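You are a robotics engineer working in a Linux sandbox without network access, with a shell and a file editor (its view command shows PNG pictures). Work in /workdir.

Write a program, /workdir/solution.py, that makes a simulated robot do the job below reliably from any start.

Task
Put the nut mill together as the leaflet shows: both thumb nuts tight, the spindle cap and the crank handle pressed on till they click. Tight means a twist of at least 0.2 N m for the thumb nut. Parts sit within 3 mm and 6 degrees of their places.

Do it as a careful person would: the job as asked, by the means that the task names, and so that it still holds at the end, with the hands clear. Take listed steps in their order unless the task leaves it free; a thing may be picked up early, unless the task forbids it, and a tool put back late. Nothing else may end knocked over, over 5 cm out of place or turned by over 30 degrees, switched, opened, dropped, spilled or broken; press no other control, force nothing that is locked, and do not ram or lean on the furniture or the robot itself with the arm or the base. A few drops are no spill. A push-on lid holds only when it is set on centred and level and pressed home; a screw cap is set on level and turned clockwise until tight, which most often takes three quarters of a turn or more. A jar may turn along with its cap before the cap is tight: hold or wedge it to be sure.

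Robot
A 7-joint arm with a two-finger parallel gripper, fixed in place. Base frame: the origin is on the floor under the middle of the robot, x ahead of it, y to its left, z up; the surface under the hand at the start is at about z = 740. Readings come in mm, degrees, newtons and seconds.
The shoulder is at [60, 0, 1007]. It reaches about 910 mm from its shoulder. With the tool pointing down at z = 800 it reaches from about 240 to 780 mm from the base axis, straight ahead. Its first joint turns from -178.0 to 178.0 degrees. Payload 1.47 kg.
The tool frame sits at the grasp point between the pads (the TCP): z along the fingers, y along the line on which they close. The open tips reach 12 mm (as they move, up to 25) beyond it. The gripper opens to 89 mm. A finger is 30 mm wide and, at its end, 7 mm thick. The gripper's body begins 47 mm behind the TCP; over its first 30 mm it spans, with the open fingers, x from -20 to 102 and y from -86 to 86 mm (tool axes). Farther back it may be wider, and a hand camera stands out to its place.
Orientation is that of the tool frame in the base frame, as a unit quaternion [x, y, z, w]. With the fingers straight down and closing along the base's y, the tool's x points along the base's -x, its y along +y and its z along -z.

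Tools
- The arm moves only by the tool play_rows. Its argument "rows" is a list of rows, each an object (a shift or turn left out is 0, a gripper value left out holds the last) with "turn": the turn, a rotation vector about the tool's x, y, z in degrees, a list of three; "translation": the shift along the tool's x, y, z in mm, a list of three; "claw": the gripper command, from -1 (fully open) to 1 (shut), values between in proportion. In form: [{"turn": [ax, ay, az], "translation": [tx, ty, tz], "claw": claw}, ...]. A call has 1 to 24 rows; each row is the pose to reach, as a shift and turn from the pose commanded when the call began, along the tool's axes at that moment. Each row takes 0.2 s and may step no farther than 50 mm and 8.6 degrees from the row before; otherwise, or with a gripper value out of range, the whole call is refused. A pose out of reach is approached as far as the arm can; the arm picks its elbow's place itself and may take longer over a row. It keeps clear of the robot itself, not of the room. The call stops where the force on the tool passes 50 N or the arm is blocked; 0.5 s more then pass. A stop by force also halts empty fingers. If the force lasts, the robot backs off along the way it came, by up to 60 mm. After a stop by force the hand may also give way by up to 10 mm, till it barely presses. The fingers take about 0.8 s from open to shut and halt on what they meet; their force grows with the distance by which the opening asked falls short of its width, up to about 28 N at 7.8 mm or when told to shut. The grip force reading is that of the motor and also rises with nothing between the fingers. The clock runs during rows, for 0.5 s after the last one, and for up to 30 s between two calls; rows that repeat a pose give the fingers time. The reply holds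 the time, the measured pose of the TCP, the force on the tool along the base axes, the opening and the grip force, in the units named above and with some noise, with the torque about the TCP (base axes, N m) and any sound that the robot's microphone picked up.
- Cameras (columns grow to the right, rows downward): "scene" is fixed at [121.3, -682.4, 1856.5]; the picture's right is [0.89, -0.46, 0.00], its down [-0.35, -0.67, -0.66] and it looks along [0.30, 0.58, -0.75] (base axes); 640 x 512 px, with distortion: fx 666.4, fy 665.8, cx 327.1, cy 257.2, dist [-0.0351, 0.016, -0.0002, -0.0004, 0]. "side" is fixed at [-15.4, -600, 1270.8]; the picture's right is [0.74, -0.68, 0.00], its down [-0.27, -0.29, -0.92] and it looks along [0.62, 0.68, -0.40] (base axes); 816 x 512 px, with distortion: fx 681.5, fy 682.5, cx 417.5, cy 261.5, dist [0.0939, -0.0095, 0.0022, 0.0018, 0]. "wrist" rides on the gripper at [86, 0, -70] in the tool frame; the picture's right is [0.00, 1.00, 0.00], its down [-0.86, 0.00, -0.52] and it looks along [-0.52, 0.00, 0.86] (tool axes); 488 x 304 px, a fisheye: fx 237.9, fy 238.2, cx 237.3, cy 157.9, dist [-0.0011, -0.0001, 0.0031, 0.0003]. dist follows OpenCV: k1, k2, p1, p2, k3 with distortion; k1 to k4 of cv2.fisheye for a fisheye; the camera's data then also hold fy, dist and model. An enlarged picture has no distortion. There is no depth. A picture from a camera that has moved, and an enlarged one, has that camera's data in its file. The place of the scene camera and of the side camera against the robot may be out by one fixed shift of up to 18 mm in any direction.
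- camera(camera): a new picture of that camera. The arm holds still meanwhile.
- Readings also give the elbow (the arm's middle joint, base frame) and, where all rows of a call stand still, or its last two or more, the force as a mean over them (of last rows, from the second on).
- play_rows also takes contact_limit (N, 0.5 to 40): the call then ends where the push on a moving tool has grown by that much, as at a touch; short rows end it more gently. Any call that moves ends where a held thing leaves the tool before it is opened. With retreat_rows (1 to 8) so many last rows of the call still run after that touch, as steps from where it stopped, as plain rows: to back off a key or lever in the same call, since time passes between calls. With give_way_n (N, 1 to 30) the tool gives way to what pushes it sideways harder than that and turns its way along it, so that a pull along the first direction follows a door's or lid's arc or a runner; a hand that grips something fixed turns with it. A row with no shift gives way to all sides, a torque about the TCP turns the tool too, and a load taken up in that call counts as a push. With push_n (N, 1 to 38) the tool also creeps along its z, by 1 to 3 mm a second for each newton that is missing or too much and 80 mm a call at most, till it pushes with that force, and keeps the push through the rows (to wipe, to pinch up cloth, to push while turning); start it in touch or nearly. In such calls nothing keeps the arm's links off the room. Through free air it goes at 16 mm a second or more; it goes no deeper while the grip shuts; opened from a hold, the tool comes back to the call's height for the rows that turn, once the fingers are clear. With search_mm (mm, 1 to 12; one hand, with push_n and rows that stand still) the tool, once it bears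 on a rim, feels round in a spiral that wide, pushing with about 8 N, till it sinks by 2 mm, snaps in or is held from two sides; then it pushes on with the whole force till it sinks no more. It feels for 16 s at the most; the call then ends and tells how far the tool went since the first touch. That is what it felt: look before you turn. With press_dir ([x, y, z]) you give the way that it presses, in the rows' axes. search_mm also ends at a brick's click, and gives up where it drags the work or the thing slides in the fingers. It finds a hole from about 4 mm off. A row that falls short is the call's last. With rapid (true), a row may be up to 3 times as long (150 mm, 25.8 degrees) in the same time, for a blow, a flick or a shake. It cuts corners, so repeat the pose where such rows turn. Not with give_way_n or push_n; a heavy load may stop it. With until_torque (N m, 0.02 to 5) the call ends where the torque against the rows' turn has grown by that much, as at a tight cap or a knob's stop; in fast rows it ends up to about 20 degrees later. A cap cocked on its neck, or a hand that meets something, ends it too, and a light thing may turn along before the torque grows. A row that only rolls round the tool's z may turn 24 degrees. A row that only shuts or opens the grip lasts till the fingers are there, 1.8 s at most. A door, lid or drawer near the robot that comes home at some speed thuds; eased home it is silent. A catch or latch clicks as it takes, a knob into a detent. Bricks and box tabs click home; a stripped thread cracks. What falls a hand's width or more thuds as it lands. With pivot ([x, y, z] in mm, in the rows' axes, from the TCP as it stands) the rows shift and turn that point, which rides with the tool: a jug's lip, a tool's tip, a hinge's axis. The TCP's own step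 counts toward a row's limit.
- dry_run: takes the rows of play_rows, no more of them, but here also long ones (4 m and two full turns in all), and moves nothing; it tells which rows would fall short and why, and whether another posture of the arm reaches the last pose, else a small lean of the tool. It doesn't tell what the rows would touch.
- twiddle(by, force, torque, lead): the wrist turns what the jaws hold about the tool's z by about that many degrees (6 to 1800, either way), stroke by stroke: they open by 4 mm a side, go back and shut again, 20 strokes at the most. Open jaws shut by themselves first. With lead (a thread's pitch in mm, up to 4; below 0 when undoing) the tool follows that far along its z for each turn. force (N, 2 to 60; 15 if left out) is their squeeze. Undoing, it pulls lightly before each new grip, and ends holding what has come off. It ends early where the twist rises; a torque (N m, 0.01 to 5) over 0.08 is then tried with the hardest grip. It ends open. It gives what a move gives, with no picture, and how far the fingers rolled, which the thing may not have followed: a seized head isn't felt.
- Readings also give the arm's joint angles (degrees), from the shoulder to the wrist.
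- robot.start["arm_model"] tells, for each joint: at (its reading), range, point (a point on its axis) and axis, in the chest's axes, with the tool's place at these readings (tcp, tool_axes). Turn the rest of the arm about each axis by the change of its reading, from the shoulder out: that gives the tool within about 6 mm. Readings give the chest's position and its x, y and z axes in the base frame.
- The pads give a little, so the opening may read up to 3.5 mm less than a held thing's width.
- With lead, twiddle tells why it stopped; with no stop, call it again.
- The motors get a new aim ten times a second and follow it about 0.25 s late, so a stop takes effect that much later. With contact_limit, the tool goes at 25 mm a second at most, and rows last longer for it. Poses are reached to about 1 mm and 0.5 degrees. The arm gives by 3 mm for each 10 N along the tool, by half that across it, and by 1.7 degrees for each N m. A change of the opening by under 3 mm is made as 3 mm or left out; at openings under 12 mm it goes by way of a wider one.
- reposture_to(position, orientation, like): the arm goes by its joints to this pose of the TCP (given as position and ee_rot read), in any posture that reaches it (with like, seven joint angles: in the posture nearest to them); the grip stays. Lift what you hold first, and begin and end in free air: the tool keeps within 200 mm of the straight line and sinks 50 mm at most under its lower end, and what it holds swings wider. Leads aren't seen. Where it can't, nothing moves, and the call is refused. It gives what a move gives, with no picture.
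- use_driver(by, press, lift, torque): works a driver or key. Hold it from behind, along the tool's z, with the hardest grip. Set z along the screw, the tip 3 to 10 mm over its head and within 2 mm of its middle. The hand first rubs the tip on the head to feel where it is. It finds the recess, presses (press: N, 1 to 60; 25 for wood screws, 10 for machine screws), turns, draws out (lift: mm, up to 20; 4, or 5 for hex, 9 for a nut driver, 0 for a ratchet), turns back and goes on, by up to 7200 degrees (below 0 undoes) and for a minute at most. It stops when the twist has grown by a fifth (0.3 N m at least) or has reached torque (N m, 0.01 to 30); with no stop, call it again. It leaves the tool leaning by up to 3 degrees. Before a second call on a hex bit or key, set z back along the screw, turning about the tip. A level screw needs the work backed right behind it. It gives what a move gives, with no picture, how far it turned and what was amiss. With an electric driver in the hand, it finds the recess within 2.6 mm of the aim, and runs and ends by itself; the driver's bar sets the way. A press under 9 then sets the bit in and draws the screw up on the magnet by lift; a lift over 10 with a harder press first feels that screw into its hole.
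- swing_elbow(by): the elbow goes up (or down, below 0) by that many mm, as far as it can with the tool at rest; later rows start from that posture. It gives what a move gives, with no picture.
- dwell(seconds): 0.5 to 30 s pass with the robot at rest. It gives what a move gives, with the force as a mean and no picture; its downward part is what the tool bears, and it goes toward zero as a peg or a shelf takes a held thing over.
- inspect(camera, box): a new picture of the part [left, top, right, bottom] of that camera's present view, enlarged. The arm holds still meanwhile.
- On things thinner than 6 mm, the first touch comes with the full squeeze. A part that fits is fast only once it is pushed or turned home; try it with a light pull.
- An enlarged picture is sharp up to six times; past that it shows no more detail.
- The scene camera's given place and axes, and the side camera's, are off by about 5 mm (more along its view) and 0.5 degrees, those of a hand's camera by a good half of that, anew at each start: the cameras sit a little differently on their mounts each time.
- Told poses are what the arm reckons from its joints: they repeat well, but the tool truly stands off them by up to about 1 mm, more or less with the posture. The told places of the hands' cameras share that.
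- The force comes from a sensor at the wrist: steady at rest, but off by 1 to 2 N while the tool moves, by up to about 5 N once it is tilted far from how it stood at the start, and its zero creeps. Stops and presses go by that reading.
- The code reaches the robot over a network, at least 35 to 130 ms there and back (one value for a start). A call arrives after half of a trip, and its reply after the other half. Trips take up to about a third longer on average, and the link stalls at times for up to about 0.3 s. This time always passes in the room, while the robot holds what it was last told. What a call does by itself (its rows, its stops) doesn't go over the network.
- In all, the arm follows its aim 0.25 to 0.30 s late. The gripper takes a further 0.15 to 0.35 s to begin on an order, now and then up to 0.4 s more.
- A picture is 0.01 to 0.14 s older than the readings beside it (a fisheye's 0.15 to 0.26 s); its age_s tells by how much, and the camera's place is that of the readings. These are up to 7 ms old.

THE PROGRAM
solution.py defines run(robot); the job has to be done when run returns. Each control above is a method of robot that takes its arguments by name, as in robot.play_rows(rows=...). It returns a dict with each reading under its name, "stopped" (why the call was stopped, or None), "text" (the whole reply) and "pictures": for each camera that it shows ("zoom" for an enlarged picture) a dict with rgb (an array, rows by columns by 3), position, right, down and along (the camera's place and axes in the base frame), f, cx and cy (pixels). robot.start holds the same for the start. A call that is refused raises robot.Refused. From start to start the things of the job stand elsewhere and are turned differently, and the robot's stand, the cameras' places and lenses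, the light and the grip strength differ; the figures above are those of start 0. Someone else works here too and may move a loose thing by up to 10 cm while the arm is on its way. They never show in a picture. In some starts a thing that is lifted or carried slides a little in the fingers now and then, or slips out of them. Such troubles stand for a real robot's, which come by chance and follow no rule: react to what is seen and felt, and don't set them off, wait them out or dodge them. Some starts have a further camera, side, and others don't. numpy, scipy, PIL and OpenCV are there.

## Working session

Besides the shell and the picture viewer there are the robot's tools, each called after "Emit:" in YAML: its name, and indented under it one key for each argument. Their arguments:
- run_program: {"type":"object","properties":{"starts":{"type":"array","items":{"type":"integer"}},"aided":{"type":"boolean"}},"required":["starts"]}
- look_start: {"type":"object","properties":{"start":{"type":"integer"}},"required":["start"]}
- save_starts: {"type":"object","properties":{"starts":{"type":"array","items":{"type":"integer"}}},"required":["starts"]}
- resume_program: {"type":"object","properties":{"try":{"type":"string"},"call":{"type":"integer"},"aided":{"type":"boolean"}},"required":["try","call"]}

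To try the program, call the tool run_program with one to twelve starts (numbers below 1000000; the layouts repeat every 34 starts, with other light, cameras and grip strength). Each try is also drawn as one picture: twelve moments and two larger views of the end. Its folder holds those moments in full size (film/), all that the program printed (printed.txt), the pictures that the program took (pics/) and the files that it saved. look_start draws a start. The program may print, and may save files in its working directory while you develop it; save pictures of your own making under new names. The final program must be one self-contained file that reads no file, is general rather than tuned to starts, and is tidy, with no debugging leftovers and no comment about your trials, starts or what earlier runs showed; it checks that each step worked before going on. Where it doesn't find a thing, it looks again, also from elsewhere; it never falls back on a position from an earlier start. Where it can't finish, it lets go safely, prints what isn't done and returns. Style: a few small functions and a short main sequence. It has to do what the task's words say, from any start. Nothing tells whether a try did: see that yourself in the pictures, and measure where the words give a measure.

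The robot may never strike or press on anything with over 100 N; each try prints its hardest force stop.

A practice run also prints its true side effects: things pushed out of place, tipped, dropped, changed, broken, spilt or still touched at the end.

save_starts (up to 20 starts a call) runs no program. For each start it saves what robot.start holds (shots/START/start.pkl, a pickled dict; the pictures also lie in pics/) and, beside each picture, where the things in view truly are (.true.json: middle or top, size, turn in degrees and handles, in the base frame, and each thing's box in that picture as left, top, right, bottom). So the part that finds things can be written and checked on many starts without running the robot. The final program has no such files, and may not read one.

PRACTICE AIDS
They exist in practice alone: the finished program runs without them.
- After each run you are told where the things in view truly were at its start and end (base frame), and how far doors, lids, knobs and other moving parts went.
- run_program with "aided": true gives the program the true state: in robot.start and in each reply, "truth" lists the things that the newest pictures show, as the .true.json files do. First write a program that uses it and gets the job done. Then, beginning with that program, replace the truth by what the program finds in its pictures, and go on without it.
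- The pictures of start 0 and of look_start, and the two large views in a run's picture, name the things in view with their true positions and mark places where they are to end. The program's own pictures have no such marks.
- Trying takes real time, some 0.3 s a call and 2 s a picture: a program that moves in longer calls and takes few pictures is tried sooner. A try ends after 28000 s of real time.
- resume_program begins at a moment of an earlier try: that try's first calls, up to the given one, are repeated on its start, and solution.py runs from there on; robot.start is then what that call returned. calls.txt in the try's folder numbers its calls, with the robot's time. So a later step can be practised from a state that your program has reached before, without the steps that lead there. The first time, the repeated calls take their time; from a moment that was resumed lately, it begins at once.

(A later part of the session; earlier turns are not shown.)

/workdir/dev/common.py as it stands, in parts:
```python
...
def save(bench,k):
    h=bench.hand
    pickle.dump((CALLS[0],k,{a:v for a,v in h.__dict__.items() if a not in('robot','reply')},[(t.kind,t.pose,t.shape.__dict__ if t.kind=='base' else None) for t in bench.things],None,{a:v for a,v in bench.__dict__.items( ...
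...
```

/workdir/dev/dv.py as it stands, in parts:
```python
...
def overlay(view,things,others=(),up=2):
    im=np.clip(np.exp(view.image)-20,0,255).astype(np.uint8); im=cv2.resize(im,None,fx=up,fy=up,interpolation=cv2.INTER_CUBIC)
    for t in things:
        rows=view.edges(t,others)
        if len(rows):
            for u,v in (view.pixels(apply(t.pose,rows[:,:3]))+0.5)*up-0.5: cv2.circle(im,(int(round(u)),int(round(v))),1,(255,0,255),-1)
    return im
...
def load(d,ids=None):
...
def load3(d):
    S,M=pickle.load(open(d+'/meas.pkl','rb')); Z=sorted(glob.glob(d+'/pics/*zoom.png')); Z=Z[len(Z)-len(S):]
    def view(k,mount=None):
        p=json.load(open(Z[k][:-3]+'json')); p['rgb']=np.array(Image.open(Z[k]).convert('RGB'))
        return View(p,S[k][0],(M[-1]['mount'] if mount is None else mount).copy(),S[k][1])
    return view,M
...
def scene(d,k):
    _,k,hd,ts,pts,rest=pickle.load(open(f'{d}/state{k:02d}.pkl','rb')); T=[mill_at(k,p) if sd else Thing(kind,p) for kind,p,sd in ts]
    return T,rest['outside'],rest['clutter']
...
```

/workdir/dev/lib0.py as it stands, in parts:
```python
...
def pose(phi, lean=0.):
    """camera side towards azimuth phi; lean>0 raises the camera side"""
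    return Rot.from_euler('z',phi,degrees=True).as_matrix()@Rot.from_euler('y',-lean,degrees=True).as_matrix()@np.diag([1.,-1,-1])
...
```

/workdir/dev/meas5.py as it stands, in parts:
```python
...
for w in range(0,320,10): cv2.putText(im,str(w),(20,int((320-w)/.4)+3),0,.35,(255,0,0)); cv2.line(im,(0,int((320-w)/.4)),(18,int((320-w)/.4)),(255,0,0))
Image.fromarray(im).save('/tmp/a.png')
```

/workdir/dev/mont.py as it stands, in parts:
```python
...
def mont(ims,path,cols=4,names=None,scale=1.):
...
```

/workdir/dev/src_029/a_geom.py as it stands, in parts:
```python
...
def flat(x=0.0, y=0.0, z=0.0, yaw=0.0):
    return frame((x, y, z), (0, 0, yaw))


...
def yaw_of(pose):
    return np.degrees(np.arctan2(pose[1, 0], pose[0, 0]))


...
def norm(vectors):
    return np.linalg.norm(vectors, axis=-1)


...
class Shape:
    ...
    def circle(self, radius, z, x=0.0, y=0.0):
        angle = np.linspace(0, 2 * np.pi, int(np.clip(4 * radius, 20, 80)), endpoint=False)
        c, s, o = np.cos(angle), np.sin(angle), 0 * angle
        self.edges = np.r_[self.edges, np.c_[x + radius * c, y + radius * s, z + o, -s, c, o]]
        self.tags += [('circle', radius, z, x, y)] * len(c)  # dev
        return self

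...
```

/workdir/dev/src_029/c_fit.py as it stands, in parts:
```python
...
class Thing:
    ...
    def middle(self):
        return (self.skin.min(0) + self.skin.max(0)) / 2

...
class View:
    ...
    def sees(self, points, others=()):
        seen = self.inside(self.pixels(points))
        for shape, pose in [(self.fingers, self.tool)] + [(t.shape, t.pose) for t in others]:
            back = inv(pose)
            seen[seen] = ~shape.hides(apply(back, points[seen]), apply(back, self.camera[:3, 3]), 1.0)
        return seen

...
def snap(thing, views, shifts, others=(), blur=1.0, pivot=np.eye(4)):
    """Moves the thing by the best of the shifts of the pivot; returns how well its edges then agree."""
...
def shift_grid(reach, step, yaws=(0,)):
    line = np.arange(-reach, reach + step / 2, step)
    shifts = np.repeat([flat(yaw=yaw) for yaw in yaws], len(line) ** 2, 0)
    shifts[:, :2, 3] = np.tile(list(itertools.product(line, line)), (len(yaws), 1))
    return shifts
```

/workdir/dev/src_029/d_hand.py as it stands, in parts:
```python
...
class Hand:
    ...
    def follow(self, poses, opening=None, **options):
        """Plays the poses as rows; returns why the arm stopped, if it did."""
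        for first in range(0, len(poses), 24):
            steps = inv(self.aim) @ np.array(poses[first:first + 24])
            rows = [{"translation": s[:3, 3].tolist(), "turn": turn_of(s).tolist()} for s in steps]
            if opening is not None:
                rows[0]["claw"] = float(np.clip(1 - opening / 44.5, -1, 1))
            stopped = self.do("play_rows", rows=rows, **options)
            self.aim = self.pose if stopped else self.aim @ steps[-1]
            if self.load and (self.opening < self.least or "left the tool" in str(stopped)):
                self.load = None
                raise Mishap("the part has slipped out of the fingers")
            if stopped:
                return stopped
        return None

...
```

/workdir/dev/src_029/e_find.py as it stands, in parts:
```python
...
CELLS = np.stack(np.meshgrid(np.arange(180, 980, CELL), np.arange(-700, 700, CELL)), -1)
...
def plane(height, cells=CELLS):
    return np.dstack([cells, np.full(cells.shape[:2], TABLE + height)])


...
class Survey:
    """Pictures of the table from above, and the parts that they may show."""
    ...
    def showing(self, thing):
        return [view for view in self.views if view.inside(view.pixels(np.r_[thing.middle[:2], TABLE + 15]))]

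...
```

```bash
cd /workdir; cat dev/common.py dev/m_full.py dev/dv.py dev/m_lay.py dev/t_chain.py dev/release.sh dev/build.sh dev/sub.py
```

```text
import pickle, json, os
from PIL import Image
np.set_printoptions(precision=2, suppress=True, linewidth=200)
NAMES={'nut mill base':'base','meal cup':'cup','mill deck':'deck','burr ring':'burr ring','burr spindle':'spindle','feed auger':'auger','copper hopper':'hopper','spacer sleeve':'sleeve','mill bridge':'bridge','blue thrust collar':'collar','red setting ring':'red ring','mill crank':'crank','thumb nut':'nut','spindle cap':'cap','handle':'handle'}
def from_truth(t):
    k=NAMES[t['name']]; off={'cup':(0,11,0),'crank':(-32.75,0,0)}.get(k,(0,0,0))
    return Thing(k,flat(t['centre'][0],t['centre'][1],t['foot_top_z'][0],t['yaw'])@frame(off))
CALLS=[0]
class Counted:
    def __init__(s,r): s.r=r; s.start=r.start; s.Refused=r.Refused
    def __getattr__(s,n):
        def f(**k):
            out=getattr(s.r,n)(**k); CALLS[0]+=1; return out
        return f
def shot(view,things,others,name):
    im=np.clip(np.exp(view.image)-20,0,255).astype(np.uint8).copy()
    for t in things:
        rows=view.edges(t,others)
        for u,v in view.pixels(apply(t.pose,rows[:,:3])) if len(rows) else (): im[int(round(v)),int(round(u))]=(255,0,255)
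    Image.fromarray(im).save('o%03d_%s.png'%(CALLS[0],name.replace(' ','_')))
def extra(h): return [l for l in h.reply['text'].split('\n') if l.split(':')[0] not in('truth','stops so far','t','position','ee_rot','contact_force','mean force','torque','gripper_width','gripper_force','joint angles','elbow','chest position','chest axes') and not l.startswith('joints allow') and 'changed by as much as was asked' not in l]
def log(*a):
    with open('log.txt','a') as f: print('[%d]'%CALLS[0],*[('%.2f'%x if isinstance(x,float) else x) for x in a],file=f)
    if a[0] in ('DONE','FAILED'): print(*a)
def versus(h,t,scene=False):
    tr=h.robot.camera(camera='scene').get('truth',[]) if scene and AIDED[0] else h.reply.get('truth',[])
    k=t.kind
    c=[x for x in tr if NAMES.get(x['name'])==k]
    if not c: return ''
    x=min(c,key=lambda x:norm(np.array(x['centre'])-t.place)); p=from_truth(x)
    if scene:
        b=[from_truth(y) for y in tr if y['name']=='nut mill base']
        return 'TRUE %s tilt %s yaw %s'%((inv(b[0].pose)@p.pose)[:3,3].round(1) if b else x['centre'],x['tilt'],wrap(x['yaw']-yaw_of(b[0].pose)).round() if b else '')
    return 'err %s t%s'%(((t.middle-x['centre']) if t.lying else (t.place-p.place)).round(1),x['tilt'])
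AIDED=[False]
def save(bench,k):
    h=bench.hand
    pickle.dump((CALLS[0],k,{a:v for a,v in h.__dict__.items() if a not in('robot','reply')},[(t.kind,t.pose,t.shape.__dict__ if t.kind=='base' else None) for t in bench.things],None,{a:v for a,v in bench.__dict__.items() if a not in ('hand','things','mill','area','stand')}),open('state%02d.pkl'%k,'wb')); log('=== step',k,'t',h.reply['t'])
def restore(robot,f):
    if isinstance(f,list): f=min(f,key=lambda x:norm(pickle.load(open(x,'rb'))[2]['pose'][:3,3]-robot.start['position']))
    CALLS[0],k,d,ts,pts,rest=pickle.load(open(f,'rb')); h=Hand.__new__(Hand); h.__dict__.update(d); h.robot=robot; h.reply=robot.start; h.load=None; old=h.pose; h.read(robot.start); h.aim=h.aim if norm(old-h.pose).max()<1 else h.pose
    b=Bench.__new__(Bench); b.failed=[]; b.__dict__.update(rest); b.hand=h; b.things=[]
    for kind,p,sd in ts:
        t=Thing(kind,p)
        if sd:
            t.shape=base_shape(); b.mill=t; h.clicked=False
            for s in STEPS[:k]: t.shape.add(SHAPES[s.kind],s.seat)
        if kind=='spindle' and k<=3 and not any(x[0]=='stand' for x in ts): t.shape=SHAPES['spindle in stand']
        b.things.append(t)
    return b,k

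MEAS=[]; FINDS=[]
def note(b,t,before,score,others):
    h=b.hand
    MEAS.append(dict(shot=len(SHOTS)-1,call=CALLS[0],kind=t.kind,before=before,after=t.pose.copy(),score=score,others=[(o.kind,o.pose.copy()) for o in others],load=h.load is t,pads=getattr(h,'pads',None),truth=h.reply.get('truth'),step=STEP[0],mount=h.mount.copy()))
STEP=[0]
RESUME=None
def run(robot):
    AIDED[0]='truth' in robot.start
    robot=Counted(robot)
    try:
        bench,first=restore(robot,RESUME) if RESUME else (Bench(Hand(robot)),0)
        for k in range(first,len(STEPS)):
            STEP[0]=k; save(bench,k); fit(bench,STEPS[k])
        log('DONE')
    except Mishap as m: log('FAILED',m)
    finally: pickle.dump((SHOTS,MEAS),open('meas.pkl','wb')); pickle.dump(FINDS,open('finds.pkl','wb'))
import sys,pickle,glob,json; sys.path.insert(0,'/workdir/dev')
from mont import *
import numpy as np
np.set_printoptions(precision=2, suppress=True, linewidth=200)
for f in sorted(glob.glob('/workdir/src/[a-y]_*.py')): exec(compile(open(f).read(),f,'exec'))
NAMES={'nut mill base':'base','meal cup':'cup','mill deck':'deck','burr ring':'burr ring','burr spindle':'spindle','feed auger':'auger','copper hopper':'hopper','spacer sleeve':'sleeve','mill bridge':'bridge','blue thrust collar':'collar','red setting ring':'red ring','mill crank':'crank','thumb nut':'nut','spindle cap':'cap','handle':'handle'}
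def from_truth(t):
    k=NAMES[t['name']]; off={'cup':(0,11,0),'crank':(-32.75,0,0)}.get(k,(0,0,0))
    return Thing(k,flat(t['centre'][0],t['centre'][1],t['foot_top_z'][0],t['yaw'])@frame(off))
def read_pose(r):
    T=np.eye(4); T[:3,:3]=Rotation.from_quat(r['ee_rot']).as_matrix(); T[:3,3]=r['position']; return T
def overlay(view,things,others=(),up=2):
    im=np.clip(np.exp(view.image)-20,0,255).astype(np.uint8); im=cv2.resize(im,None,fx=up,fy=up,interpolation=cv2.INTER_CUBIC)
    for t in things:
        rows=view.edges(t,others)
        if len(rows):
            for u,v in (view.pixels(apply(t.pose,rows[:,:3]))+0.5)*up-0.5: cv2.circle(im,(int(round(u)),int(round(v))),1,(255,0,255),-1)
    return im
def residuals(things,views,others=(),reach=0.6,show=True):
    import collections
    D=collections.defaultdict(list)
    for v in views:
        for t in things:
            rows=v.edges(t,others); tags=v.tags
            if len(rows)<4: continue
            px,n=v.normals(t.pose,rows); g,w=v.gaps(px,n,max(reach*v.scale(t.place),1.5))
            def sl(d): return ((v.pixels(apply(t.pose,rows[:,:3]+0.1*d))-px)*n).sum(1)*10
            out=np.zeros((len(rows),3))
            for i,(r,tag) in enumerate(zip(rows,tags)):
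                if tag[0]=='circle': out[i,:2]=r[:2]-tag[3:5]
                elif tag[0]=='cone': out[i,:2]=r[:2]-tag[1:3]
                elif abs(r[5])>.5: out[i,0]=np.sign(r[0])
                else:
                    out[i,:2]=np.abs([r[4],r[3]])*np.sign(r[:2])
            out/=norm(out)[:,None]+1e-9
            a,b=sl(out),sl(np.array([0,0,1.]))
            for i,tag in enumerate(tags): D[(t.kind,tag)].append((a[i],b[i],g[i],w[i],v.scale(t.place)))
    for k,l in D.items():
        a,b,g,w,s=np.array(l).T; A=np.c_[a,b]/s[:,None]; g=g/s; x=np.zeros(2)
        for it in range(8):
            W=w/(1+((g-A@x)/(0.5 if it<2 else 0.15))**2); x=np.linalg.solve(A.T@(A*W[:,None])+np.diag([.02,.05]),A.T@(g*W))
        if len(l)>=10: print(k,'n',len(l),'w %.2f'%w.mean(),'dr %.2f dz %.2f'%tuple(x),'mad %.2f'%np.median(abs(g-A@x)))
def truth(n):
    seen={}
    for f in glob.glob(f'/workdir/shots/{n%34}/pics/*.true.json'):
        for t in json.load(open(f))['things']: seen[(t['name'],tuple(t['centre']))]=t
    return [from_truth(t) for t in seen.values()]
def load(d,ids=None):
    import re
    n=int(re.search(r'start(\d+)',d).group(1))
    s=pickle.load(open(f'/workdir/shots/{n}/start.pkl','rb'))
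    told=inv(read_pose(s))@camera_pose(s['pictures']['wrist']); mount=told.copy(); V=[]
    for k,f in enumerate(sorted(glob.glob(d+'/pics/*zoom.png'))):
        if ids is not None and k not in ids: V.append(None); continue
        p=json.load(open(f[:-3]+'json')); p['rgb']=np.array(Image.open(f).convert('RGB'))
        V.append(View(p,camera_pose(p)@inv(told),mount,89))
    return n,told,mount,V
def calib(b,V,T=()):
    for v in V: pass
    snap(b,V,shift_grid(6,1,(-2,0,2)),T,blur=2)
    return refine([b],V,T,calibrate=True,reaches=(6,5,4,3,2,2,1.2,1.2,.8,.5,.5))

def load2(d):
    told,S=pickle.load(open(d+'/shots.pkl','rb')); mount=told.copy(); V=[]
    for f,(pose,op) in zip(sorted(glob.glob(d+'/pics/*zoom.png')),S):
        p=json.load(open(f[:-3]+'json')); p['rgb']=np.array(Image.open(f).convert('RGB'))
        V.append(View(p,pose,mount,op))
    return told,mount,V
def load3(d):
    S,M=pickle.load(open(d+'/meas.pkl','rb')); Z=sorted(glob.glob(d+'/pics/*zoom.png')); Z=Z[len(Z)-len(S):]
    def view(k,mount=None):
        p=json.load(open(Z[k][:-3]+'json')); p['rgb']=np.array(Image.open(Z[k]).convert('RGB'))
        return View(p,S[k][0],(M[-1]['mount'] if mount is None else mount).copy(),S[k][1])
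    return view,M
def mill_at(step,pose):
    sh=base_shape()
    for s in STEPS[:step]: sh.add(SHAPES[s.kind],s.seat)
    return Thing('base',pose,sh)
def others_of(m): return [mill_at(m['step'],p) if k=='base' else Thing(k,p) for k,p in m['others']]
def log(*a): pass
def state(f):
    _,k,d,ts,pts,rest=pickle.load(open(f,'rb')); T=[]
    for kind,p,sd in ts:
        t=Thing(kind,p)
        if sd: t.shape=Shape(); t.shape.__dict__.update(sd)
        T.append(t)
    return T,(rest if pts is None else ConvexHull(pts)),d
def scene(d,k):
    _,k,hd,ts,pts,rest=pickle.load(open(f'{d}/state{k:02d}.pkl','rb')); T=[mill_at(k,p) if sd else Thing(kind,p) for kind,p,sd in ts]
    return T,rest['outside'],rest['clutter']
def draw(T,extra=(),clutter=None,s=0.9):
    im=np.full((int(1100*s),int(800*s),3),255,np.uint8); px=lambda p:np.c_[(p[:,0]-180)*s,(550-p[:,1])*s].astype(np.int32)
    if clutter is not None:
        for u,v in px(CELLS[clutter>0]): 
            if 0<=v<len(im) and 0<=u<im.shape[1]: im[v,u]=(255,150,150)
    for t in T:
        cv2.polylines(im,[cv2.convexHull(px(t.skin))],True,(0,0,0)); cv2.putText(im,t.kind,tuple(map(int,px(t.middle[None])[0])),0,.35,(0,0,200))
    for t in extra: cv2.polylines(im,[cv2.convexHull(px(t.skin))],True,(255,0,0))
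    return im
RESUME=None
BASES={0: (516, 129), 1: (438, 68), 2: (596, 113), 3: (530, 110), 4: (530, 60), 5: (533, 9), 6: (593, 10), 7: (574, 91), 8: (564, -27), 9: (577, 153), 10: (527, 128), 11: (574, 161), 12: (564, 126), 13: (520, 136), 14: (598, 68), 15: (610, 61), 16: (527, -4)}
PLAN={1:['crank','cap^'],4:['cap^','hopper^'],6:['crank','hopper^'],9:['crank','cap^'],7:['nut','sleeve','crank'],10:['handle','hopper^']}
class Fallen(Thing):
    lying=True
def put(bench,part,rest,rng):
    room=bench.room(part)
    g=plan_move(Fallen(part.kind,part.pose),rest,room,lambda m:rng.random()<0.15) or plan_move(Fallen(part.kind,part.pose),rest,room,bool)
    if not g: return False
    take(bench,part,g); set_down(bench,g.goal); bench.hand.rise(CRUISE)
    log('LAY',part.kind,part.middle,tilt_of(part.pose),versus(bench.hand,part,True))
    bench.search(part); log('FOUND',part.kind,tilt_of(part.pose),part.middle,versus(bench.hand,part,True))
    return True
def heady(part):
    t=Thing(part.kind,on_side(0,-70 if part.kind=='hopper' else -78)); return above(t.pose,TABLE-t.skin[:,2].min())
def run(robot):
    AIDED[0]='truth' in robot.start
    robot=Counted(robot)
    try:
        bench,first=restore(robot,RESUME) if RESUME else (Bench(Hand(robot)),0)
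        rng=np.random.default_rng(int(bench.mill.place[0])); hand=bench.hand
        KINDS=PLAN[min(PLAN,key=lambda n:norm(bench.mill.place[:2]-BASES[n]))]
        for name in KINDS:
            kind=name.strip('^'); part=bench.part(kind)
            try:
                bench.relax_arm()
                rest=LYING[kind][rng.integers(2)] if kind=='crank' else on_side(part.shape.skin[:,0].max())
                if not put(bench,part,rest,rng): log('NOLAY',kind); continue
                bench.relax_arm()
                if '^' in name and not put(bench,part,heady(part),rng): log('NOHEAD',kind)
                step=next(s for s in STEPS if s.kind==kind)
                for _ in range(5):
                    bench.relax_arm()
                    if part.lying:
                        make_room(bench,part,turns_of(kind,bench.mill.pose@step.seat@flat(z=step.short)))
                        log('MOVED',kind,tilt_of(part.pose),part.middle,versus(hand,part,True))
                log('STOOD',kind,(inv(bench.mill.pose)@part.pose)[:3,3],versus(hand,part,True))
            except Mishap as m:
                log('MISHAP',m,versus(hand,part,True)); back_off(bench)
        log('DONE')
    except Mishap as m: log('FAILED',m,versus(hand,part,True))
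    finally: pickle.dump((SHOTS,MEAS),open('meas.pkl','wb')); pickle.dump(FINDS,open('finds.pkl','wb'))
from dv import *
import time
def chain(part,step,T,outside,clutter,show=True):
    mill=T[0]; out=[]
    room=Room(T,outside,clutter); seats=turns_of(step.kind,mill.pose@step.seat@flat(z=step.short))
    for _ in range(5):
        t0=time.time()
        grips=top_grips(HOLDS['nut'],(0,)) if step.kind=='nut' else None
        g=(step.kind=='spindle' or not part.lying) and plan_grip(part,seats,room,grips)
        if g: out.append('SEAT %.0f'%g.cost); return True,out
        g=plan_righting(part,seats,room); how='R'
        if not g and part.lying: g=plan_move(part,part.pose,room,lambda m:plan_righting(m,seats,room)); how='S'
        if not g: g=plan_drag(part,seats,room); how='D'
        if not g: out.append('X %.0fs'%(time.time()-t0)); return False,out
        out.append('%s c%.0f w%d %.0fs'%(how,g.cost,g.width,time.time()-t0)+(' %s -> %s'%(polar(part.pose@g.tool).round(),polar(g.goal@g.tool).round()) if show else ''))
        part=Thing(part.kind,g.goal)
        if part.kind in('hopper','handle','cap','nut') and 45<tilt_of(part.pose)<135:
            m=part.middle; part=Thing(part.kind,flat(yaw=bearing(part.pose[:3,2]))@LYING[part.kind][0]); part.pose=flat(*(m-part.middle)[:2])@part.pose
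    return False,out
if __name__=='__main__':
  for d,k in (('runs/023_start39',13),('runs/023_start44',7)):
    T,o,c=scene(d,k); F=pickle.load(open(d+'/finds.pkl','rb')); step=STEPS[k]
    part=next(t for t in T if t.kind==step.kind); T.remove(part); part.pose=F[-1][5]
    print(part.kind,part.middle,tilt_of(part.pose)); print(*chain(part,step,T,o,c)[1],sep='\n')
#!/bin/bash
cd /workdir; cat src/[a-z]_*.py | grep -v '# dev$' > solution.py; bash dev/lint.sh; wc solution.py
#!/bin/bash
# build.sh main.py -> solution.py
cd /workdir; cat src/[a-y]_*.py "$@" > solution.py
def sub(f,*pairs):
    s=open(f).read()
    for a,b in pairs:
        assert a in s,(f,a)
        s=s.replace(a,b)
    open(f,'w').write(s)
```

```bash
cd /workdir; ls runs | tail -30; head -30 runs/029_start22/log.txt; cat dev/mont.py; cat dev/t_lie.py | head -40
```

```text
024_start72
024_start74
024_start75
024_start77
024_start78
025_start39
025_start44
025_start46
025_start47
025_start48
025_start49
025_start50
025_start68
025_start70
025_start71
025_start73
025_start76
026_start50
027_start50
028_start50
029_start17
029_start18
029_start19
029_start20
029_start21
029_start22
029_start23
029_start79
029_start80
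029_start81
[50] find base | 0.49 0.00 [275.   6.] up | 0.34 0.00 [266.   7.] up | 0.32 0.00 [273.  -6.] up | 0.25 0.00 [286.   6.] up
[60] leaflet 0.63 [746.97  50.99 740.  ] -90.00
[60] find cup | 0.68 0.00 [428. 272.] up | 0.41 0.00 [427. 282.] up | 0.38 0.00 [428. 242.] up | 0.35 0.00 [438. 272.] up
[60] knob [0.04 0.23]
[60] find deck | 0.66 0.00 [636. 287.] up | 0.35 0.00 [637. 278.] up | 0.30 0.00 [635. 298.] up | 0.04 0.27 [625. 454.] up
[60] find hopper | 0.69 0.05 [ 680. -164.] up | 0.32 0.00 [ 674. -170.] up | 0.31 0.02 [ 676. -156.] up | 0.27 0.04 [ 686. -158.] up
[60] find bridge | 0.61 0.00 [569. -33.] up | 0.33 0.10 [552. 643.] up | 0.32 0.11 [568. 643.] up | 0.31 0.12 [537. 643.] up
[60] find red ring | 0.75 0.00 [ 440. -114.] up | 0.14 0.41 [493. 596.] up | 0.07 0.37 [677. 119.] up | 0.04 0.42 [557. 595.] up
[60] find nut | 0.80 0.00 [534. 256.] up | 0.74 0.00 [369. 110.] up | 0.10 0.29 [556. 426.] up | 0.10 0.30 [555. 537.] up
[60] find nut | 0.74 0.00 [369. 110.] up | 0.10 0.29 [556. 426.] up | 0.10 0.30 [555. 537.] up | 0.08 0.34 [497. 427.] up
[60] find collar | 0.64 0.00 [592.  71.] up | 0.22 0.30 [686.  51.] up | 0.13 0.35 [482. 702.] up | 0.12 0.39 [ 576. -213.] up
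[60] find burr ring | 0.53 0.00 [520. 147.] up | 0.51 0.02 [482. 697.] up | 0.33 0.05 [520. 697.] up | 0.33 0.03 [630. 435.] up
[60] find spindle | 0.56 0.00 [677. 113.] up | 0.21 0.04 [631. 445.] up | 0.09 0.17 [494. 536.] up | 0.08 0.18 [496. 483.] up
[60] find sleeve | 0.68 0.00 [724. -37.] up | 0.68 0.00 [724.  35.] up | 0.16 0.13 [785. 672.] up | 0.08 0.16 [783. 692.] up
[60] find sleeve | 0.68 0.00 [724.  35.] up | 0.16 0.13 [785. 672.] up | 0.08 0.16 [783. 692.] up | 0.01 0.20 [762. 664.] up
[60] find auger | 0.62 0.00 [ 306. -188.] up | 0.25 0.31 [565. 683.] up | 0.23 0.00 [647. 696.] up | 0.17 0.11 [663. 671.] up
[60] find crank | 0.51 0.00 [675.  20.] up | 0.25 0.09 [820. 684.] up | 0.13 0.07 [633. 681.] up | -0.06 0.28 [533. 679.] up
[60] find handle | 0.56 0.00 [457. 153.] up | 0.44 0.00 [495. 587.] up | 0.42 0.00 [497. 533.] up | 0.40 0.00 [555. 589.] up
[60] find cap | 0.57 0.00 [ 576. -213.] up | 0.27 0.16 [559. 531.] up | 0.22 0.19 [495. 588.] up | 0.19 0.26 [498. 425.] up
[60] mount [ 89.45  -0.25 -74.37] [-24.52 -24.44  87.52]
[60] === step 0 t 73.00
[60] UNTWIST [56.9, -68.3, -24.7, 145.9, -23.3, 99.7, -93.2]
[62] plan cup 2.61 [ 26.97 482.2  801.49 -24.45   0.  ] [  0.21 322.76 813.49  87.13   0.  ]
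[64]    see cup 0.70 0.61 d [-0.3   0.32 -0.  ] turn [ 0.   -0.    0.39] err [ 0.1 -1.7 -0. ] t0
[64]    see cup 0.68 0.58 d [-0.37  0.39 -0.  ] turn [-0.   -0.    0.28] err [ 0.1 -1.7 -0. ] t0
[66]    see cup 0.73 0.66 d [-0.05 -0.06  0.  ] turn [-0.    0.   -0.21] err [ 0.1 -1.6 -0. ] t0
[69]       feel False left [0.14 0.08 0.11] f [ 0.09  0.16 -0.06] 20.40
[70]    see cup 0.74 0.66 d [0.11 0.68 0.  ] turn [-0.    0.    0.06] err [ 0.2 -2.3 -0. ] t0
[71]    grasped 4.80 [ 0.14  0.16 -0.06]
[74]    see cup 0.71 0.83 d [-0.24  0.68 -0.13] turn [0.02 0.2  0.13] err [ 2.4 -0.5  0.8] t0
from PIL import Image, ImageDraw
import numpy as np
def mont(ims,path,cols=4,names=None,scale=1.):
    ims=[Image.fromarray(i) if isinstance(i,np.ndarray) else (Image.open(i).convert('RGB') if isinstance(i,str) else i) for i in ims]
    if scale!=1: ims=[i.resize((int(i.width*scale),int(i.height*scale)),Image.LANCZOS) for i in ims]
    w=max(i.width for i in ims); h=max(i.height for i in ims)
    im=Image.new('RGB',(w*min(cols,len(ims)),h*((len(ims)+cols-1)//cols))); d=ImageDraw.Draw(im)
    for k,i in enumerate(ims):
        im.paste(i,(k%cols*w,k//cols*h))
        if names: d.text((k%cols*w+3,k//cols*h+3),str(names[k]),fill=(255,0,255))
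    im.save(path)
from t_chain import *
import collections
rng=np.random.default_rng(int(sys.argv[1])); R=collections.defaultdict(list)
for n in map(int,sys.argv[2:]):
    out=[]
    for k,s in enumerate(STEPS):
        if s.kind not in LYING or not glob.glob(f'runs/023_start{n}/state{k:02d}.pkl'): continue
        T,outside,clutter=scene(f'runs/023_start{n}',k)
        part=next(t for t in T if t.kind==s.kind); T.remove(part)
        rests=LYING[s.kind]+([on_side(18,-90)] if s.kind=='cap' else [])
        for rest in rests:
            while True:
                p=Thing(s.kind,flat(yaw=rng.uniform(0,360))@rest); c=part.place[:2]+(T[0].place-part.place)[:2]*rng.uniform(0,1)*(rng.random()<.5)
                p.pose=flat(*(c+rng.normal(0,45,2)-p.middle[:2]))@p.pose
                if min(t.shape.distance(apply(inv(t.pose),p.skin)).min() for t in T)>0 and at_cells(outside,p.middle)[0]<25 and not any(overlaps(p,t) for t in T): break
            ok,o=chain(p,s,T,outside,clutter,False)
            near=min(T,key=lambda t:t.shape.distance(apply(inv(t.pose),p.skin)).min())
            key=s.kind+('^' if tilt_of(rest)>135 else '')
            R[key].append(str(len(o)) if ok else 'X')
            if not ok:
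                print(n,key,o,near.kind,round(near.shape.distance(apply(inv(near.pose),p.skin)).min()),p.middle.round(),flush=True)
                pickle.dump((n,k,p.pose),open(f'/tmp/fail_{n}_{k}_{rests.index(rest) if len(rests)==1 else int(tilt_of(rest)>135)}.pkl','wb'))
print({k:''.join(sorted(v)) for k,v in R.items()})
```

```bash
cd /workdir; cat > dev/t_x.py <<'E'
from dv import *
d='runs/029_start22'
view,M=load3(d)
S,_=pickle.load(open(d+'/meas.pkl','rb'))
print(len(S))
V=[view(k) for k in range(36)]
T,o,c=scene(d,0)
b=T[0]; print(b.place,yaw_of(b.pose))
sv=Survey(V[:32]); sh=sv.showing(b); print([V.index(v) for v in sh])
mont([overlay(v,[b],up=1) for v in sh[:4]+V[32:36]],'/tmp/a.png',4,scale=0.6)
for nm,vs in (('around',V[32:36]),('survey',sh)):
  for yaw in (0,90,180,270):
    t=Thing('base',b.pose@flat(yaw=yaw)); 
    print(nm,yaw,'%.2f'%snap(t,vs,shift_grid(2,1,(-1,0,1))))
E
python3 dev/t_x.py
```

```text
360
[273.81   3.44 740.  ] 87.33742553055293
[1, 15, 16, 30]
around 0 0.47
around 90 0.31
around 180 0.63
around 270 0.29
survey 0 0.56
survey 90 0.43
survey 180 0.69
survey 270 0.42
```

View /tmp/a.png

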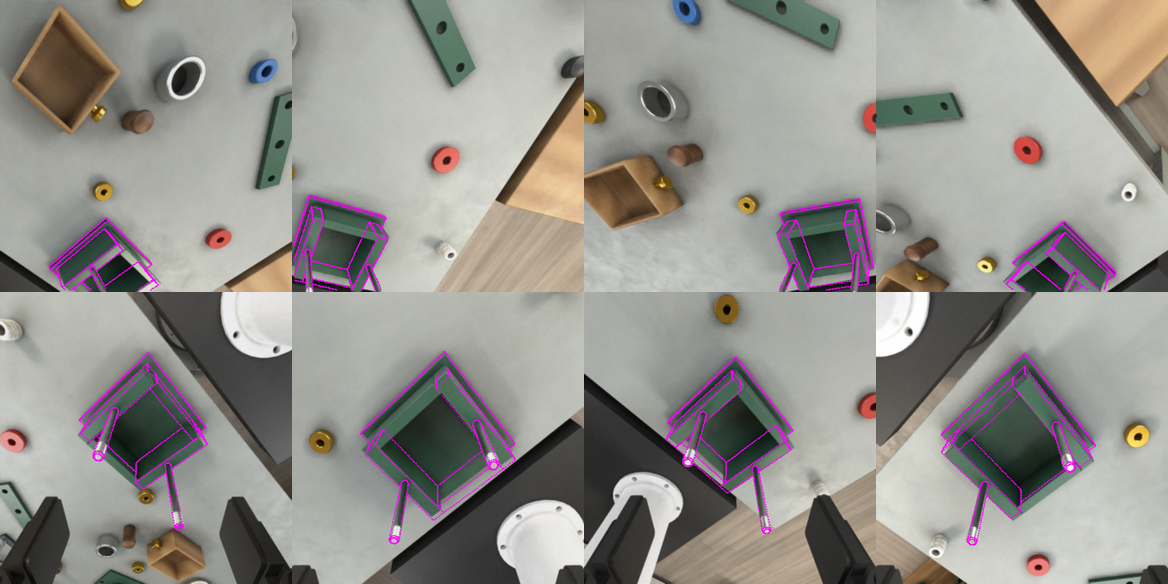

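```bash
cd /workdir; cat > dev/t_x.py <<'E'
from dv import *
d='runs/029_start22'
view,M=load3(d)
V=[view(k) for k in range(32)]
cells=CELLS[::2,::2]
cnt=sum(v.sees(plane(10,cells)).astype(int) for v in V)
im=np.zeros(cnt.shape+(3,),np.uint8)
for k,c in enumerate([(0,0,0),(200,60,60),(220,200,80),(150,220,150),(220,255,220)]): im[np.minimum(cnt,4)==k]=c
im=cv2.resize(im,None,fx=3,fy=3,interpolation=cv2.INTER_NEAREST)
P=[]
for n in range(24):
    fs=sorted(glob.glob(f'runs/02[3-9]_start*/state00.pkl'))
    f=[x for x in fs if int(x.split('start')[1].split('/')[0])%34==n]
    if not f: print('none',n); continue
    T,o,c=scene(f[-1].rsplit('/',1)[0],0)
    for t in T:
        if t.kind=='leaflet': continue
        p=((t.middle[:2]-CELLS[0,0])/4*3).astype(int); P.append((*t.middle[:2],n))
        cv2.circle(im,tuple(map(int,p)),5 if t.kind=='base' else 2,(0,0,255),-1)
P=np.array(P); print(P.min(0),P.max(0), np.sort(norm(P[:,:2]))[:8])
Image.fromarray(np.ascontiguousarray(im.transpose(1,0,2)[::-1,::-1])).save('/tmp/a.png')
E
python3 dev/t_x.py
```

```text
[ 273.81 -494.6     0.  ] [846.75 372.33  23.  ] [273.83 294.58 337.58 345.09 347.17 348.57 348.64 360.55]
```

View /tmp/a.png

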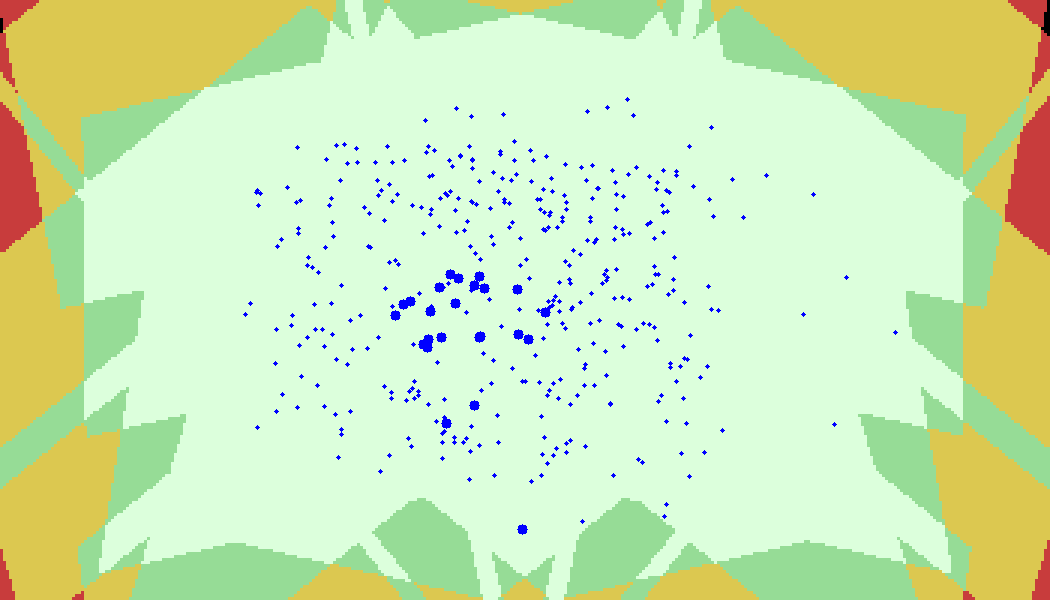

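```bash
cd /workdir; sed -i 's/for yaw in (0, 90, 180, 270)\]/for yaw in (0, 180)]/' src/e_find.py; ls runs | sed 's/_start.*//' | uniq -c | tail -14 | tr '\n' ' '; echo; for d in runs/02[1-9]_start*; do [ -f $d/log.txt ] && awk -v d=${d#runs/} '/=== step/{s=$4} /MISHAP/{ $1=""; print d, "s" s, substr($0,9,150)}' $d/log.txt; done | sed 's/the part has slipped out of the fingers/SLIP/; s/hand at//' | cut -c1-150 | head -120
```

```text
      1 016      12 017       1 018       4 019       4 020       6 021       4 022      12 023       6 024      12 025       1 026       1 027       1 028      10 029 
021_start0 s SLIP
021_start1 s the hopper has moved TRUE [-364.8 -310.9 0. ] tilt 0 yaw 165.0
021_start1 s the crank cannot be found TRUE [ -25. -261.7 -4. ] tilt 90 yaw -115.0
021_start3 s2 the burr ring has moved False  [280.57 66.64 77.3 ] TRUE [259. 121. 0.] tilt 0 yaw -56.0
021_start4 s SLIP TRUE [ 6. -123. 0.] tilt 0 yaw 77.0
021_start4 s the hopper cannot be found TRUE [ -32. -173. -24.] tilt 72 yaw -168.0
021_start6 s the crank is not at its place TRUE [ -5.1 -142.5 0. ] tilt 0 yaw 40.0
022_start1 s the crank cannot be gripped where it is TRUE [ 69.9 -149.7 -4. ] tilt 90 yaw -39.0
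022_start1 s the cap has moved TRUE [-149.7 -48.4 -4. ] tilt 90 yaw 100.0
022_start4 s SLIP TRUE [265. 169. -18.] tilt 72 yaw -35.0
022_start6 s the cap has moved TRUE [128.9 66.2 0. ] tilt 0 yaw 73.0
023_start37 s10 the nut has moved False  [ 36.53 -188.71 64.3 ] TRUE [ -31. -176. 0.] tilt 0 yaw -79.0
023_start38 s4 the auger has moved False  [179.6 146.94 82.3 ] TRUE [142. 212. 0.] tilt 0 yaw 141.0
023_start39 s10 SLIP False  [ -30.86 -186.78 158.5 ] TRUE [ -3.4 -150.1 0. ] tilt 180 yaw -28.0
023_start39 s10 SLIP False  [ -4.04 -149.8 150.8 ] TRUE [ 15.2 -128.8 0. ] tilt 1 yaw -95.0
023_start39 s13 SLIP False  [136.95 9.9 105.8 ] TRUE [107.7 -22. -4. ] tilt 90 yaw -1.0
023_start39 s13 the crank cannot be gripped where it is False  [ 0.05 0.22 360.1 ] TRUE [107.7 -22. -4. ] tilt 90 yaw -1.0
023_start39 s13 the crank cannot be gripped where it is False  [ -0.34 -0.28 359.8 ] TRUE [107.7 -22. -4. ] tilt 90 yaw -1.0
023_start39 s13 the crank cannot be gripped where it is False  [ 71.97 -62.15 285.1 ] TRUE [107.7 -22. -4. ] tilt 90 yaw -1.0
023_start39 s13 the crank cannot be gripped where it is False  [ -0.34 -0.18 359.9 ] TRUE [107.7 -22. -4. ] tilt 90 yaw -1.0
023_start39 s13 the crank cannot be gripped where it is False  [ 73.07 -61.84 285.2 ] TRUE [107.7 -22. -4. ] tilt 90 yaw -1.0
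023_start39 s13 the crank cannot be gripped where it is False  [ 72.47 -61.65 284.4 ] TRUE [107.7 -22. -4. ] tilt 90 yaw -1.0
023_start39 s13 the crank cannot be gripped where it is False  [ 0.56 -0.07 359.8 ] TRUE [107.7 -22. -4. ] tilt 90 yaw -1.0
023_start40 s8 SLIP False  [-97.47 117.97 254. ] TRUE [-103.5 137.4 0. ] tilt 0 yaw 26.0
023_start40 s10 SLIP False  [-112.38 -36.02 151.5 ] TRUE [-50.5 0.9 154. ] tilt 0 yaw 151.0
023_start42 s12 SLIP False  [225.25 315.47 247.1 ] TRUE [213.9 332.5 0. ] tilt 0 yaw 140.0
023_start42 s12 SLIP False  [215.85 332.23 174.3 ] TRUE [242.1 354.6 0. ] tilt 180 yaw 121.0
023_start42 s12 SLIP False  [ 82.52 153.43 265.9 ] TRUE [ 99.8 186.8 0. ] tilt 180 yaw 126.0
023_start42 s15 SLIP False  [ -4.8 181.86 162.2 ]
023_start44 s7 SLIP False  [240.85 147.62 205.1 ] TRUE [138.3 144. 0. ] tilt 180 yaw -172.0
023_start44 s7 the hopper cannot be gripped where it is False  [ 66.79 86.51 284.9 ] TRUE [138.3 144. 0. ] tilt 180 yaw -172.0
023_start44 s7 the hopper cannot be gripped where it is False  [ 66.85 85.51 285.8 ] TRUE [138.3 144. 0. ] tilt 180 yaw -172.0
023_start44 s7 the hopper cannot be gripped where it is False  [ 66.84 85.71 285.2 ] TRUE [138.3 144. 0. ] tilt 180 yaw -172.0
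023_start44 s7 the hopper cannot be gripped where it is False  [ 68.12 85.99 285.4 ] TRUE [138.3 144. 0. ] tilt 180 yaw -172.0
023_start44 s7 the hopper cannot be gripped where it is False  [ 66.61 86.2 285.1 ] TRUE [138.3 144. 0. ] tilt 180 yaw -172.0
023_start44 s7 the hopper cannot be gripped where it is False  [ 66.61 86.2 285.6 ] TRUE [138.3 144. 0. ] tilt 180 yaw -172.0
023_start44 s7 the hopper cannot be gripped where it is False  [ 66.72 85.91 285.3 ] TRUE [138.3 144. 0. ] tilt 180 yaw -172.0
024_start69 s the crank has moved TRUE [-231.3 22. -4. ] tilt 90 yaw -17.0
024_start72 s SLIP TRUE [ 168. -145. -24.] tilt 72 yaw 66.0
024_start75 s the sleeve has moved TRUE [ 12.8 -104.1 -4. ] tilt 90 yaw -124.0
024_start78 s the hopper has moved TRUE [237.1 150.9 0. ] tilt 0 yaw -6.0
025_start39 s7 the hopper has moved False  [281.16 212.08 93.4 ] TRUE [219.3 158.9 0. ] tilt 0 yaw 49.0
025_start39 s7 stopped in row 8: the held thing left the tool; the commanded pose is now the measured one True  [218.9 158.47 189.2 ] TRUE [181.3 158.
025_start46 s0 SLIP False  [ -0.39 -48.93 99.6 ] TRUE [-0.2 -2.6 12. ] tilt 0 yaw 0.0
025_start46 s1 the deck has moved False  [221.5 164.95 68.1 ] TRUE [154.9 211.5 0. ] tilt 0 yaw -113.0
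025_start46 s7 SLIP False  [ 131.57 -231.97 197.6 ] TRUE [ 172.5 -226.4 -25. ] tilt 72 yaw -97.0
025_start46 s7 SLIP False  [ 69.32 155.18 196.7 ] TRUE [ 58.3 147.2 0. ] tilt 0 yaw -90.0
025_start46 s8 SLIP False  [123.36 -98.12 265.1 ] TRUE [ 121.3 -102.5 0. ] tilt 0 yaw -83.0
025_start49 s4 SLIP False  [-20.29 -78.14 284.2 ] TRUE [-23.2 -66.6 5. ] tilt 79 yaw -167.0
025_start49 s7 the hopper has moved False  [ 146.69 -152.97 59.7 ] TRUE [ 58. -116. 0.] tilt 0 yaw 93.0
025_start49 s8 SLIP False  [127.33 7.56 147. ] TRUE [130.1 4.7 0. ] tilt 0 yaw -97.0
025_start49 s8 SLIP False  [130.53 7.27 81. ] TRUE [130.1 4.7 0. ] tilt 0 yaw -97.0
025_start50 s8 the bridge does not go in True  [ -0.28 0.79 242. ] TRUE [ 8. 1.9 210. ] tilt 0 yaw 0.0
025_start50 s9 SLIP False  [ 25.08 167.05 145.8 ] TRUE [ 58.3 131. 0. ] tilt 180 yaw -10.0
025_start50 s9 the nut does not get tight False  [-50.69 -0.66 186.7 ] TRUE [-50. -0.1 154. ] tilt 180 yaw 9.0
025_start50 s9 the nut does not get tight False  [-50.61 -2.06 182.3 ] TRUE [-50. -1.1 154. ] tilt 180 yaw -48.0
025_start50 s9 the nut does not get tight False  [-49.89 -0.97 186.5 ] TRUE [-50. -1.1 154. ] tilt 180 yaw -87.0
025_start50 s9 the nut does not get tight False  [-50.59 -0.86 183.5 ] TRUE [-50. -0.1 154. ] tilt 180 yaw -133.0
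025_start50 s9 the nut does not get tight False  [-50.91 -1.86 189.5 ] TRUE [-50. -1.1 154. ] tilt 180 yaw 166.0
025_start50 s9 the nut does not get tight False  [-51.21 -1.75 186.7 ] TRUE [-50. -1.1 154. ] tilt 180 yaw 128.0
025_start50 s9 the nut does not get tight False  [-51.4 -1.15 180.7 ] TRUE [-50. -1.1 154. ] tilt 180 yaw 73.0
025_start68 s0 the cup has moved False  [-177.79 -102.51 97.9 ] TRUE [-161.2 -11.4 0. ] tilt 0 yaw 19.0
025_start70 s2 SLIP False  [-200.93 -38.15 217.3 ] TRUE [-205. -33.2 0. ] tilt 0 yaw -88.0
025_start70 s12 SLIP False  [ 20.03 -223.79 150.1 ] TRUE [ 22.2 -234.4 0. ] tilt 0 yaw 112.0
025_start71 s2 the burr ring has moved False  [273.06 72.87 77.9 ] TRUE [278. -28. 0.] tilt 0 yaw -56.0
025_start71 s8 SLIP False  [ 150.74 -157.41 86.3 ] TRUE [ 148. -157. 0.] tilt 0 yaw -3.0
025_start71 s9 SLIP False  [-57.15 98.24 164.8 ] TRUE [-54. 98. 0.] tilt 90 yaw 82.0
025_start71 s9 SLIP False  [-71.33 101.03 184.7 ] TRUE [-38. 153. 0.] tilt 180 yaw 50.0
025_start71 s9 the nut does not get tight False  [-49.94 -0.18 184.9 ] TRUE [-50. 0. 154.] tilt 180 yaw 30.0
025_start71 s9 the nut does not get tight False  [-50.04 -0.48 182. ] TRUE [-50. -1. 154.] tilt 180 yaw -8.0
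025_start71 s9 the nut does not get tight False  [-50.13 1.32 187. ] TRUE [-50. 0. 154.] tilt 180 yaw -43.0
025_start71 s9 the nut does not get tight False  [-50.44 0.12 185.3 ] TRUE [-51. 0. 154.] tilt 180 yaw -78.0
025_start71 s9 the nut does not get tight False  [-49.94 -0.68 187.6 ] TRUE [-50. 0. 154.] tilt 180 yaw -116.0
025_start71 s9 the nut does not get tight False  [-50.54 0.12 184.2 ] TRUE [-51. 0. 154.] tilt 180 yaw -152.0
025_start73 s2 the burr ring has moved False  [ 272.05 -125.41 40.9 ] TRUE [ 189.6 -145.7 0. ] tilt 0 yaw -61.0
025_start73 s12 SLIP False  [205.26 -36.68 266.4 ] TRUE [202.5 -29.5 0. ] tilt 7 yaw 0.0
025_start76 s1 the deck has moved False  [261.63 175.35 68.2 ] TRUE [232.6 174.5 0. ] tilt 0 yaw -10.0
026_start50 s9 SLIP False  [ 25.09 167.35 137.3 ] TRUE [-23.2 163.4 0. ] tilt 0 yaw -125.0
027_start50 s10 SLIP False  [-251.46 -116.33 196.2 ] TRUE [-163.3 -72.2 0. ] tilt 180 yaw -29.0
027_start50 s10 the nut does not get tight False  [ 147.82 -111.05 26.5 ] TRUE [ 149.1 -108.6 0. ] tilt 180 yaw -139.0
027_start50 s10 the nut cannot be gripped where it is False  [ 83.13 -142.36 284.4 ] TRUE [ 149.1 -108.6 0. ] tilt 180 yaw -139.0
027_start50 s10 the nut cannot be gripped where it is False  [ 84.25 -141.59 284.1 ] TRUE [ 149.1 -108.6 0. ] tilt 180 yaw -139.0
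027_start50 s10 the nut cannot be gripped where it is False  [ 83.95 -141.58 284.8 ] TRUE [ 149.1 -108.6 0. ] tilt 180 yaw -139.0
027_start50 s10 the nut cannot be gripped where it is False  [ 83.94 -141.88 284.8 ] TRUE [ 149.1 -108.6 0. ] tilt 180 yaw -139.0
027_start50 s10 the nut cannot be gripped where it is False  [ 83.53 -142.37 284.6 ] TRUE [ 149.1 -108.6 0. ] tilt 180 yaw -139.0
027_start50 s10 the nut cannot be gripped where it is False  [ 83.36 -141.07 284.8 ] TRUE [ 149.1 -108.6 0. ] tilt 180 yaw -139.0
027_start50 s10 the nut cannot be gripped where it is False  [ 83.55 -141.47 284.8 ] TRUE [ 149.1 -108.6 0. ] tilt 180 yaw -139.0
027_start50 s10 the nut cannot be gripped where it is False  [ 83.15 -141.26 284.9 ] TRUE [ 149.1 -108.6 0. ] tilt 180 yaw -139.0
027_start50 s10 the nut cannot be gripped where it is False  [ 83.65 -141.28 284.9 ] TRUE [ 149.1 -108.6 0. ] tilt 180 yaw -139.0
027_start50 s10 the nut cannot be gripped where it is False  [ 83.55 -141.27 284.8 ] TRUE [ 149.1 -108.6 0. ] tilt 180 yaw -139.0
028_start50 s10 the nut has moved False  [ 150.78 -100.51 58.3 ] TRUE [-50. -1.1 154. ] tilt 0 yaw -117.0
028_start50 s10 the nut does not get tight False  [ 149.01 -109.93 26.2 ] TRUE [ 149.1 -109.6 0. ] tilt 180 yaw -30.0
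029_start18 s1 the deck does not go in True  [ 0.09 0.38 214. ] TRUE [ 0.8 1.1 165. ] tilt 12 yaw 1.0
029_start19 s2 SLIP False  [122.21 160.94 235.6 ] TRUE [148.3 91. 0. ] tilt 180 yaw 29.0
029_start20 s7 the hopper has moved False  [ 173.79 -203.01 60.4 ] TRUE [ 203.8 -204.9 0. ] tilt 0 yaw 7.0
029_start22 s0 the cup does not go in True  [ -0.1 -46.83 136.8 ] TRUE [-0.6 1. 75. ] tilt 1 yaw -180.0
029_start22 s0 the cup does not go in True  [ -1.16 -47.27 137.6 ] TRUE [ 0.3 2. 75. ] tilt 1 yaw -180.0
029_start22 s0 the cup does not go in True  [ -0.34 -46.67 136.9 ] TRUE [-0.6 1. 76. ] tilt 0 yaw -180.0
029_start22 s0 the cup does not go in True  [ -2.34 -47.38 138.6 ] TRUE [ 1.5 2.1 76. ] tilt 0 yaw -179.0
029_start22 s0 the cup does not go in True  [ -0.96 -48.14 137.5 ] TRUE [ 0.3 2. 75. ] tilt 1 yaw -180.0
029_start22 s0 the cup does not go in True  [ -0.62 -46.88 137.7 ] TRUE [-0.7 2. 76. ] tilt 1 yaw -180.0
029_start22 s0 the cup does not go in True  [ -1.41 -46.75 138.3 ] TRUE [ 0.4 1. 76. ] tilt 1 yaw -180.0
029_start22 s0 the cup does not go in True  [ -1.61 -47.31 137.3 ] TRUE [-0.5 2. 75. ] tilt 1 yaw -179.0
029_start22 s0 the cup does not go in True  [ -1.32 -48.03 136.6 ] TRUE [ 0.5 3. 75. ] tilt 1 yaw -179.0
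029_start22 s0 the cup does not go in True  [ 0.1 -47.5 137. ] TRUE [-0.7 2. 75. ] tilt 1 yaw -180.0
029_start22 s0 the cup does not go in True  [ -2.57 -47.37 139.2 ] TRUE [ 0.3 2. 76. ] tilt 1 yaw -180.0
029_start22 s0 the cup does not go in True  [ -1.81 -46.77 138.9 ] TRUE [ 0.4 1. 76. ] tilt 0 yaw -180.0
029_start23 s1 SLIP False  [ 28.63 314.93 226.9 ] TRUE [ 27.7 329. 0. ] tilt 0 yaw -34.0
029_start23 s8 SLIP False  [251.63 141.27 173.4 ] TRUE [238.6 132.4 0. ] tilt 0 yaw -34.0
029_start23 s9 SLIP False  [ 26.06 168.49 250.8 ] TRUE [ 10.2 122.2 -4. ] tilt 107 yaw -157.0
029_start23 s12 the red ring has moved False  [ 286.15 -122.94 26.1 ] TRUE [355.2 -59. 0. ] tilt 0 yaw -148.0
029_start80 s13 SLIP False  [ -75.21 -154.05 274.5 ] TRUE [-120.3 -142.7 -4. ] tilt 90 yaw 24.0
029_start81 s0 SLIP False  [ -5.42 -49.57 271.9 ] TRUE [-210.3 -168.8 0. ] tilt 176 yaw -89.0
029_start81 s0 something is in the way of the cup False  [-186.1 -163.74 73.5 ] TRUE [-210.9 -162.9 0. ] tilt 180 yaw -90.0
029_start81 s0 something is in the way of the cup False  [-188.19 -165.11 73.9 ] TRUE [-211.8 -161.7 0. ] tilt 180 yaw -89.0
029_start81 s0 something is in the way of the cup False  [-188.43 -162.59 73.6 ] TRUE [-212.8 -161.6 0. ] tilt 180 yaw -89.0
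029_start81 s0 something is in the way of the cup False  [-188.96 -164.56 73.9 ] TRUE [-213.8 -161.5 0. ] tilt 180 yaw -89.0
029_start81 s0 something is in the way of the cup False  [-193.64 -162.56 73.6 ]
029_start81 s0 something is in the way of the cup False  [-196.23 -163.89 73.9 ] TRUE [-220.7 -160. 0. ] tilt 180 yaw -89.0
029_start81 s0 something is in the way of the cup False  [-200.5 -161.72 73.7 ] TRUE [-226.7 -159.6 0. ] tilt 180 yaw -89.0
```

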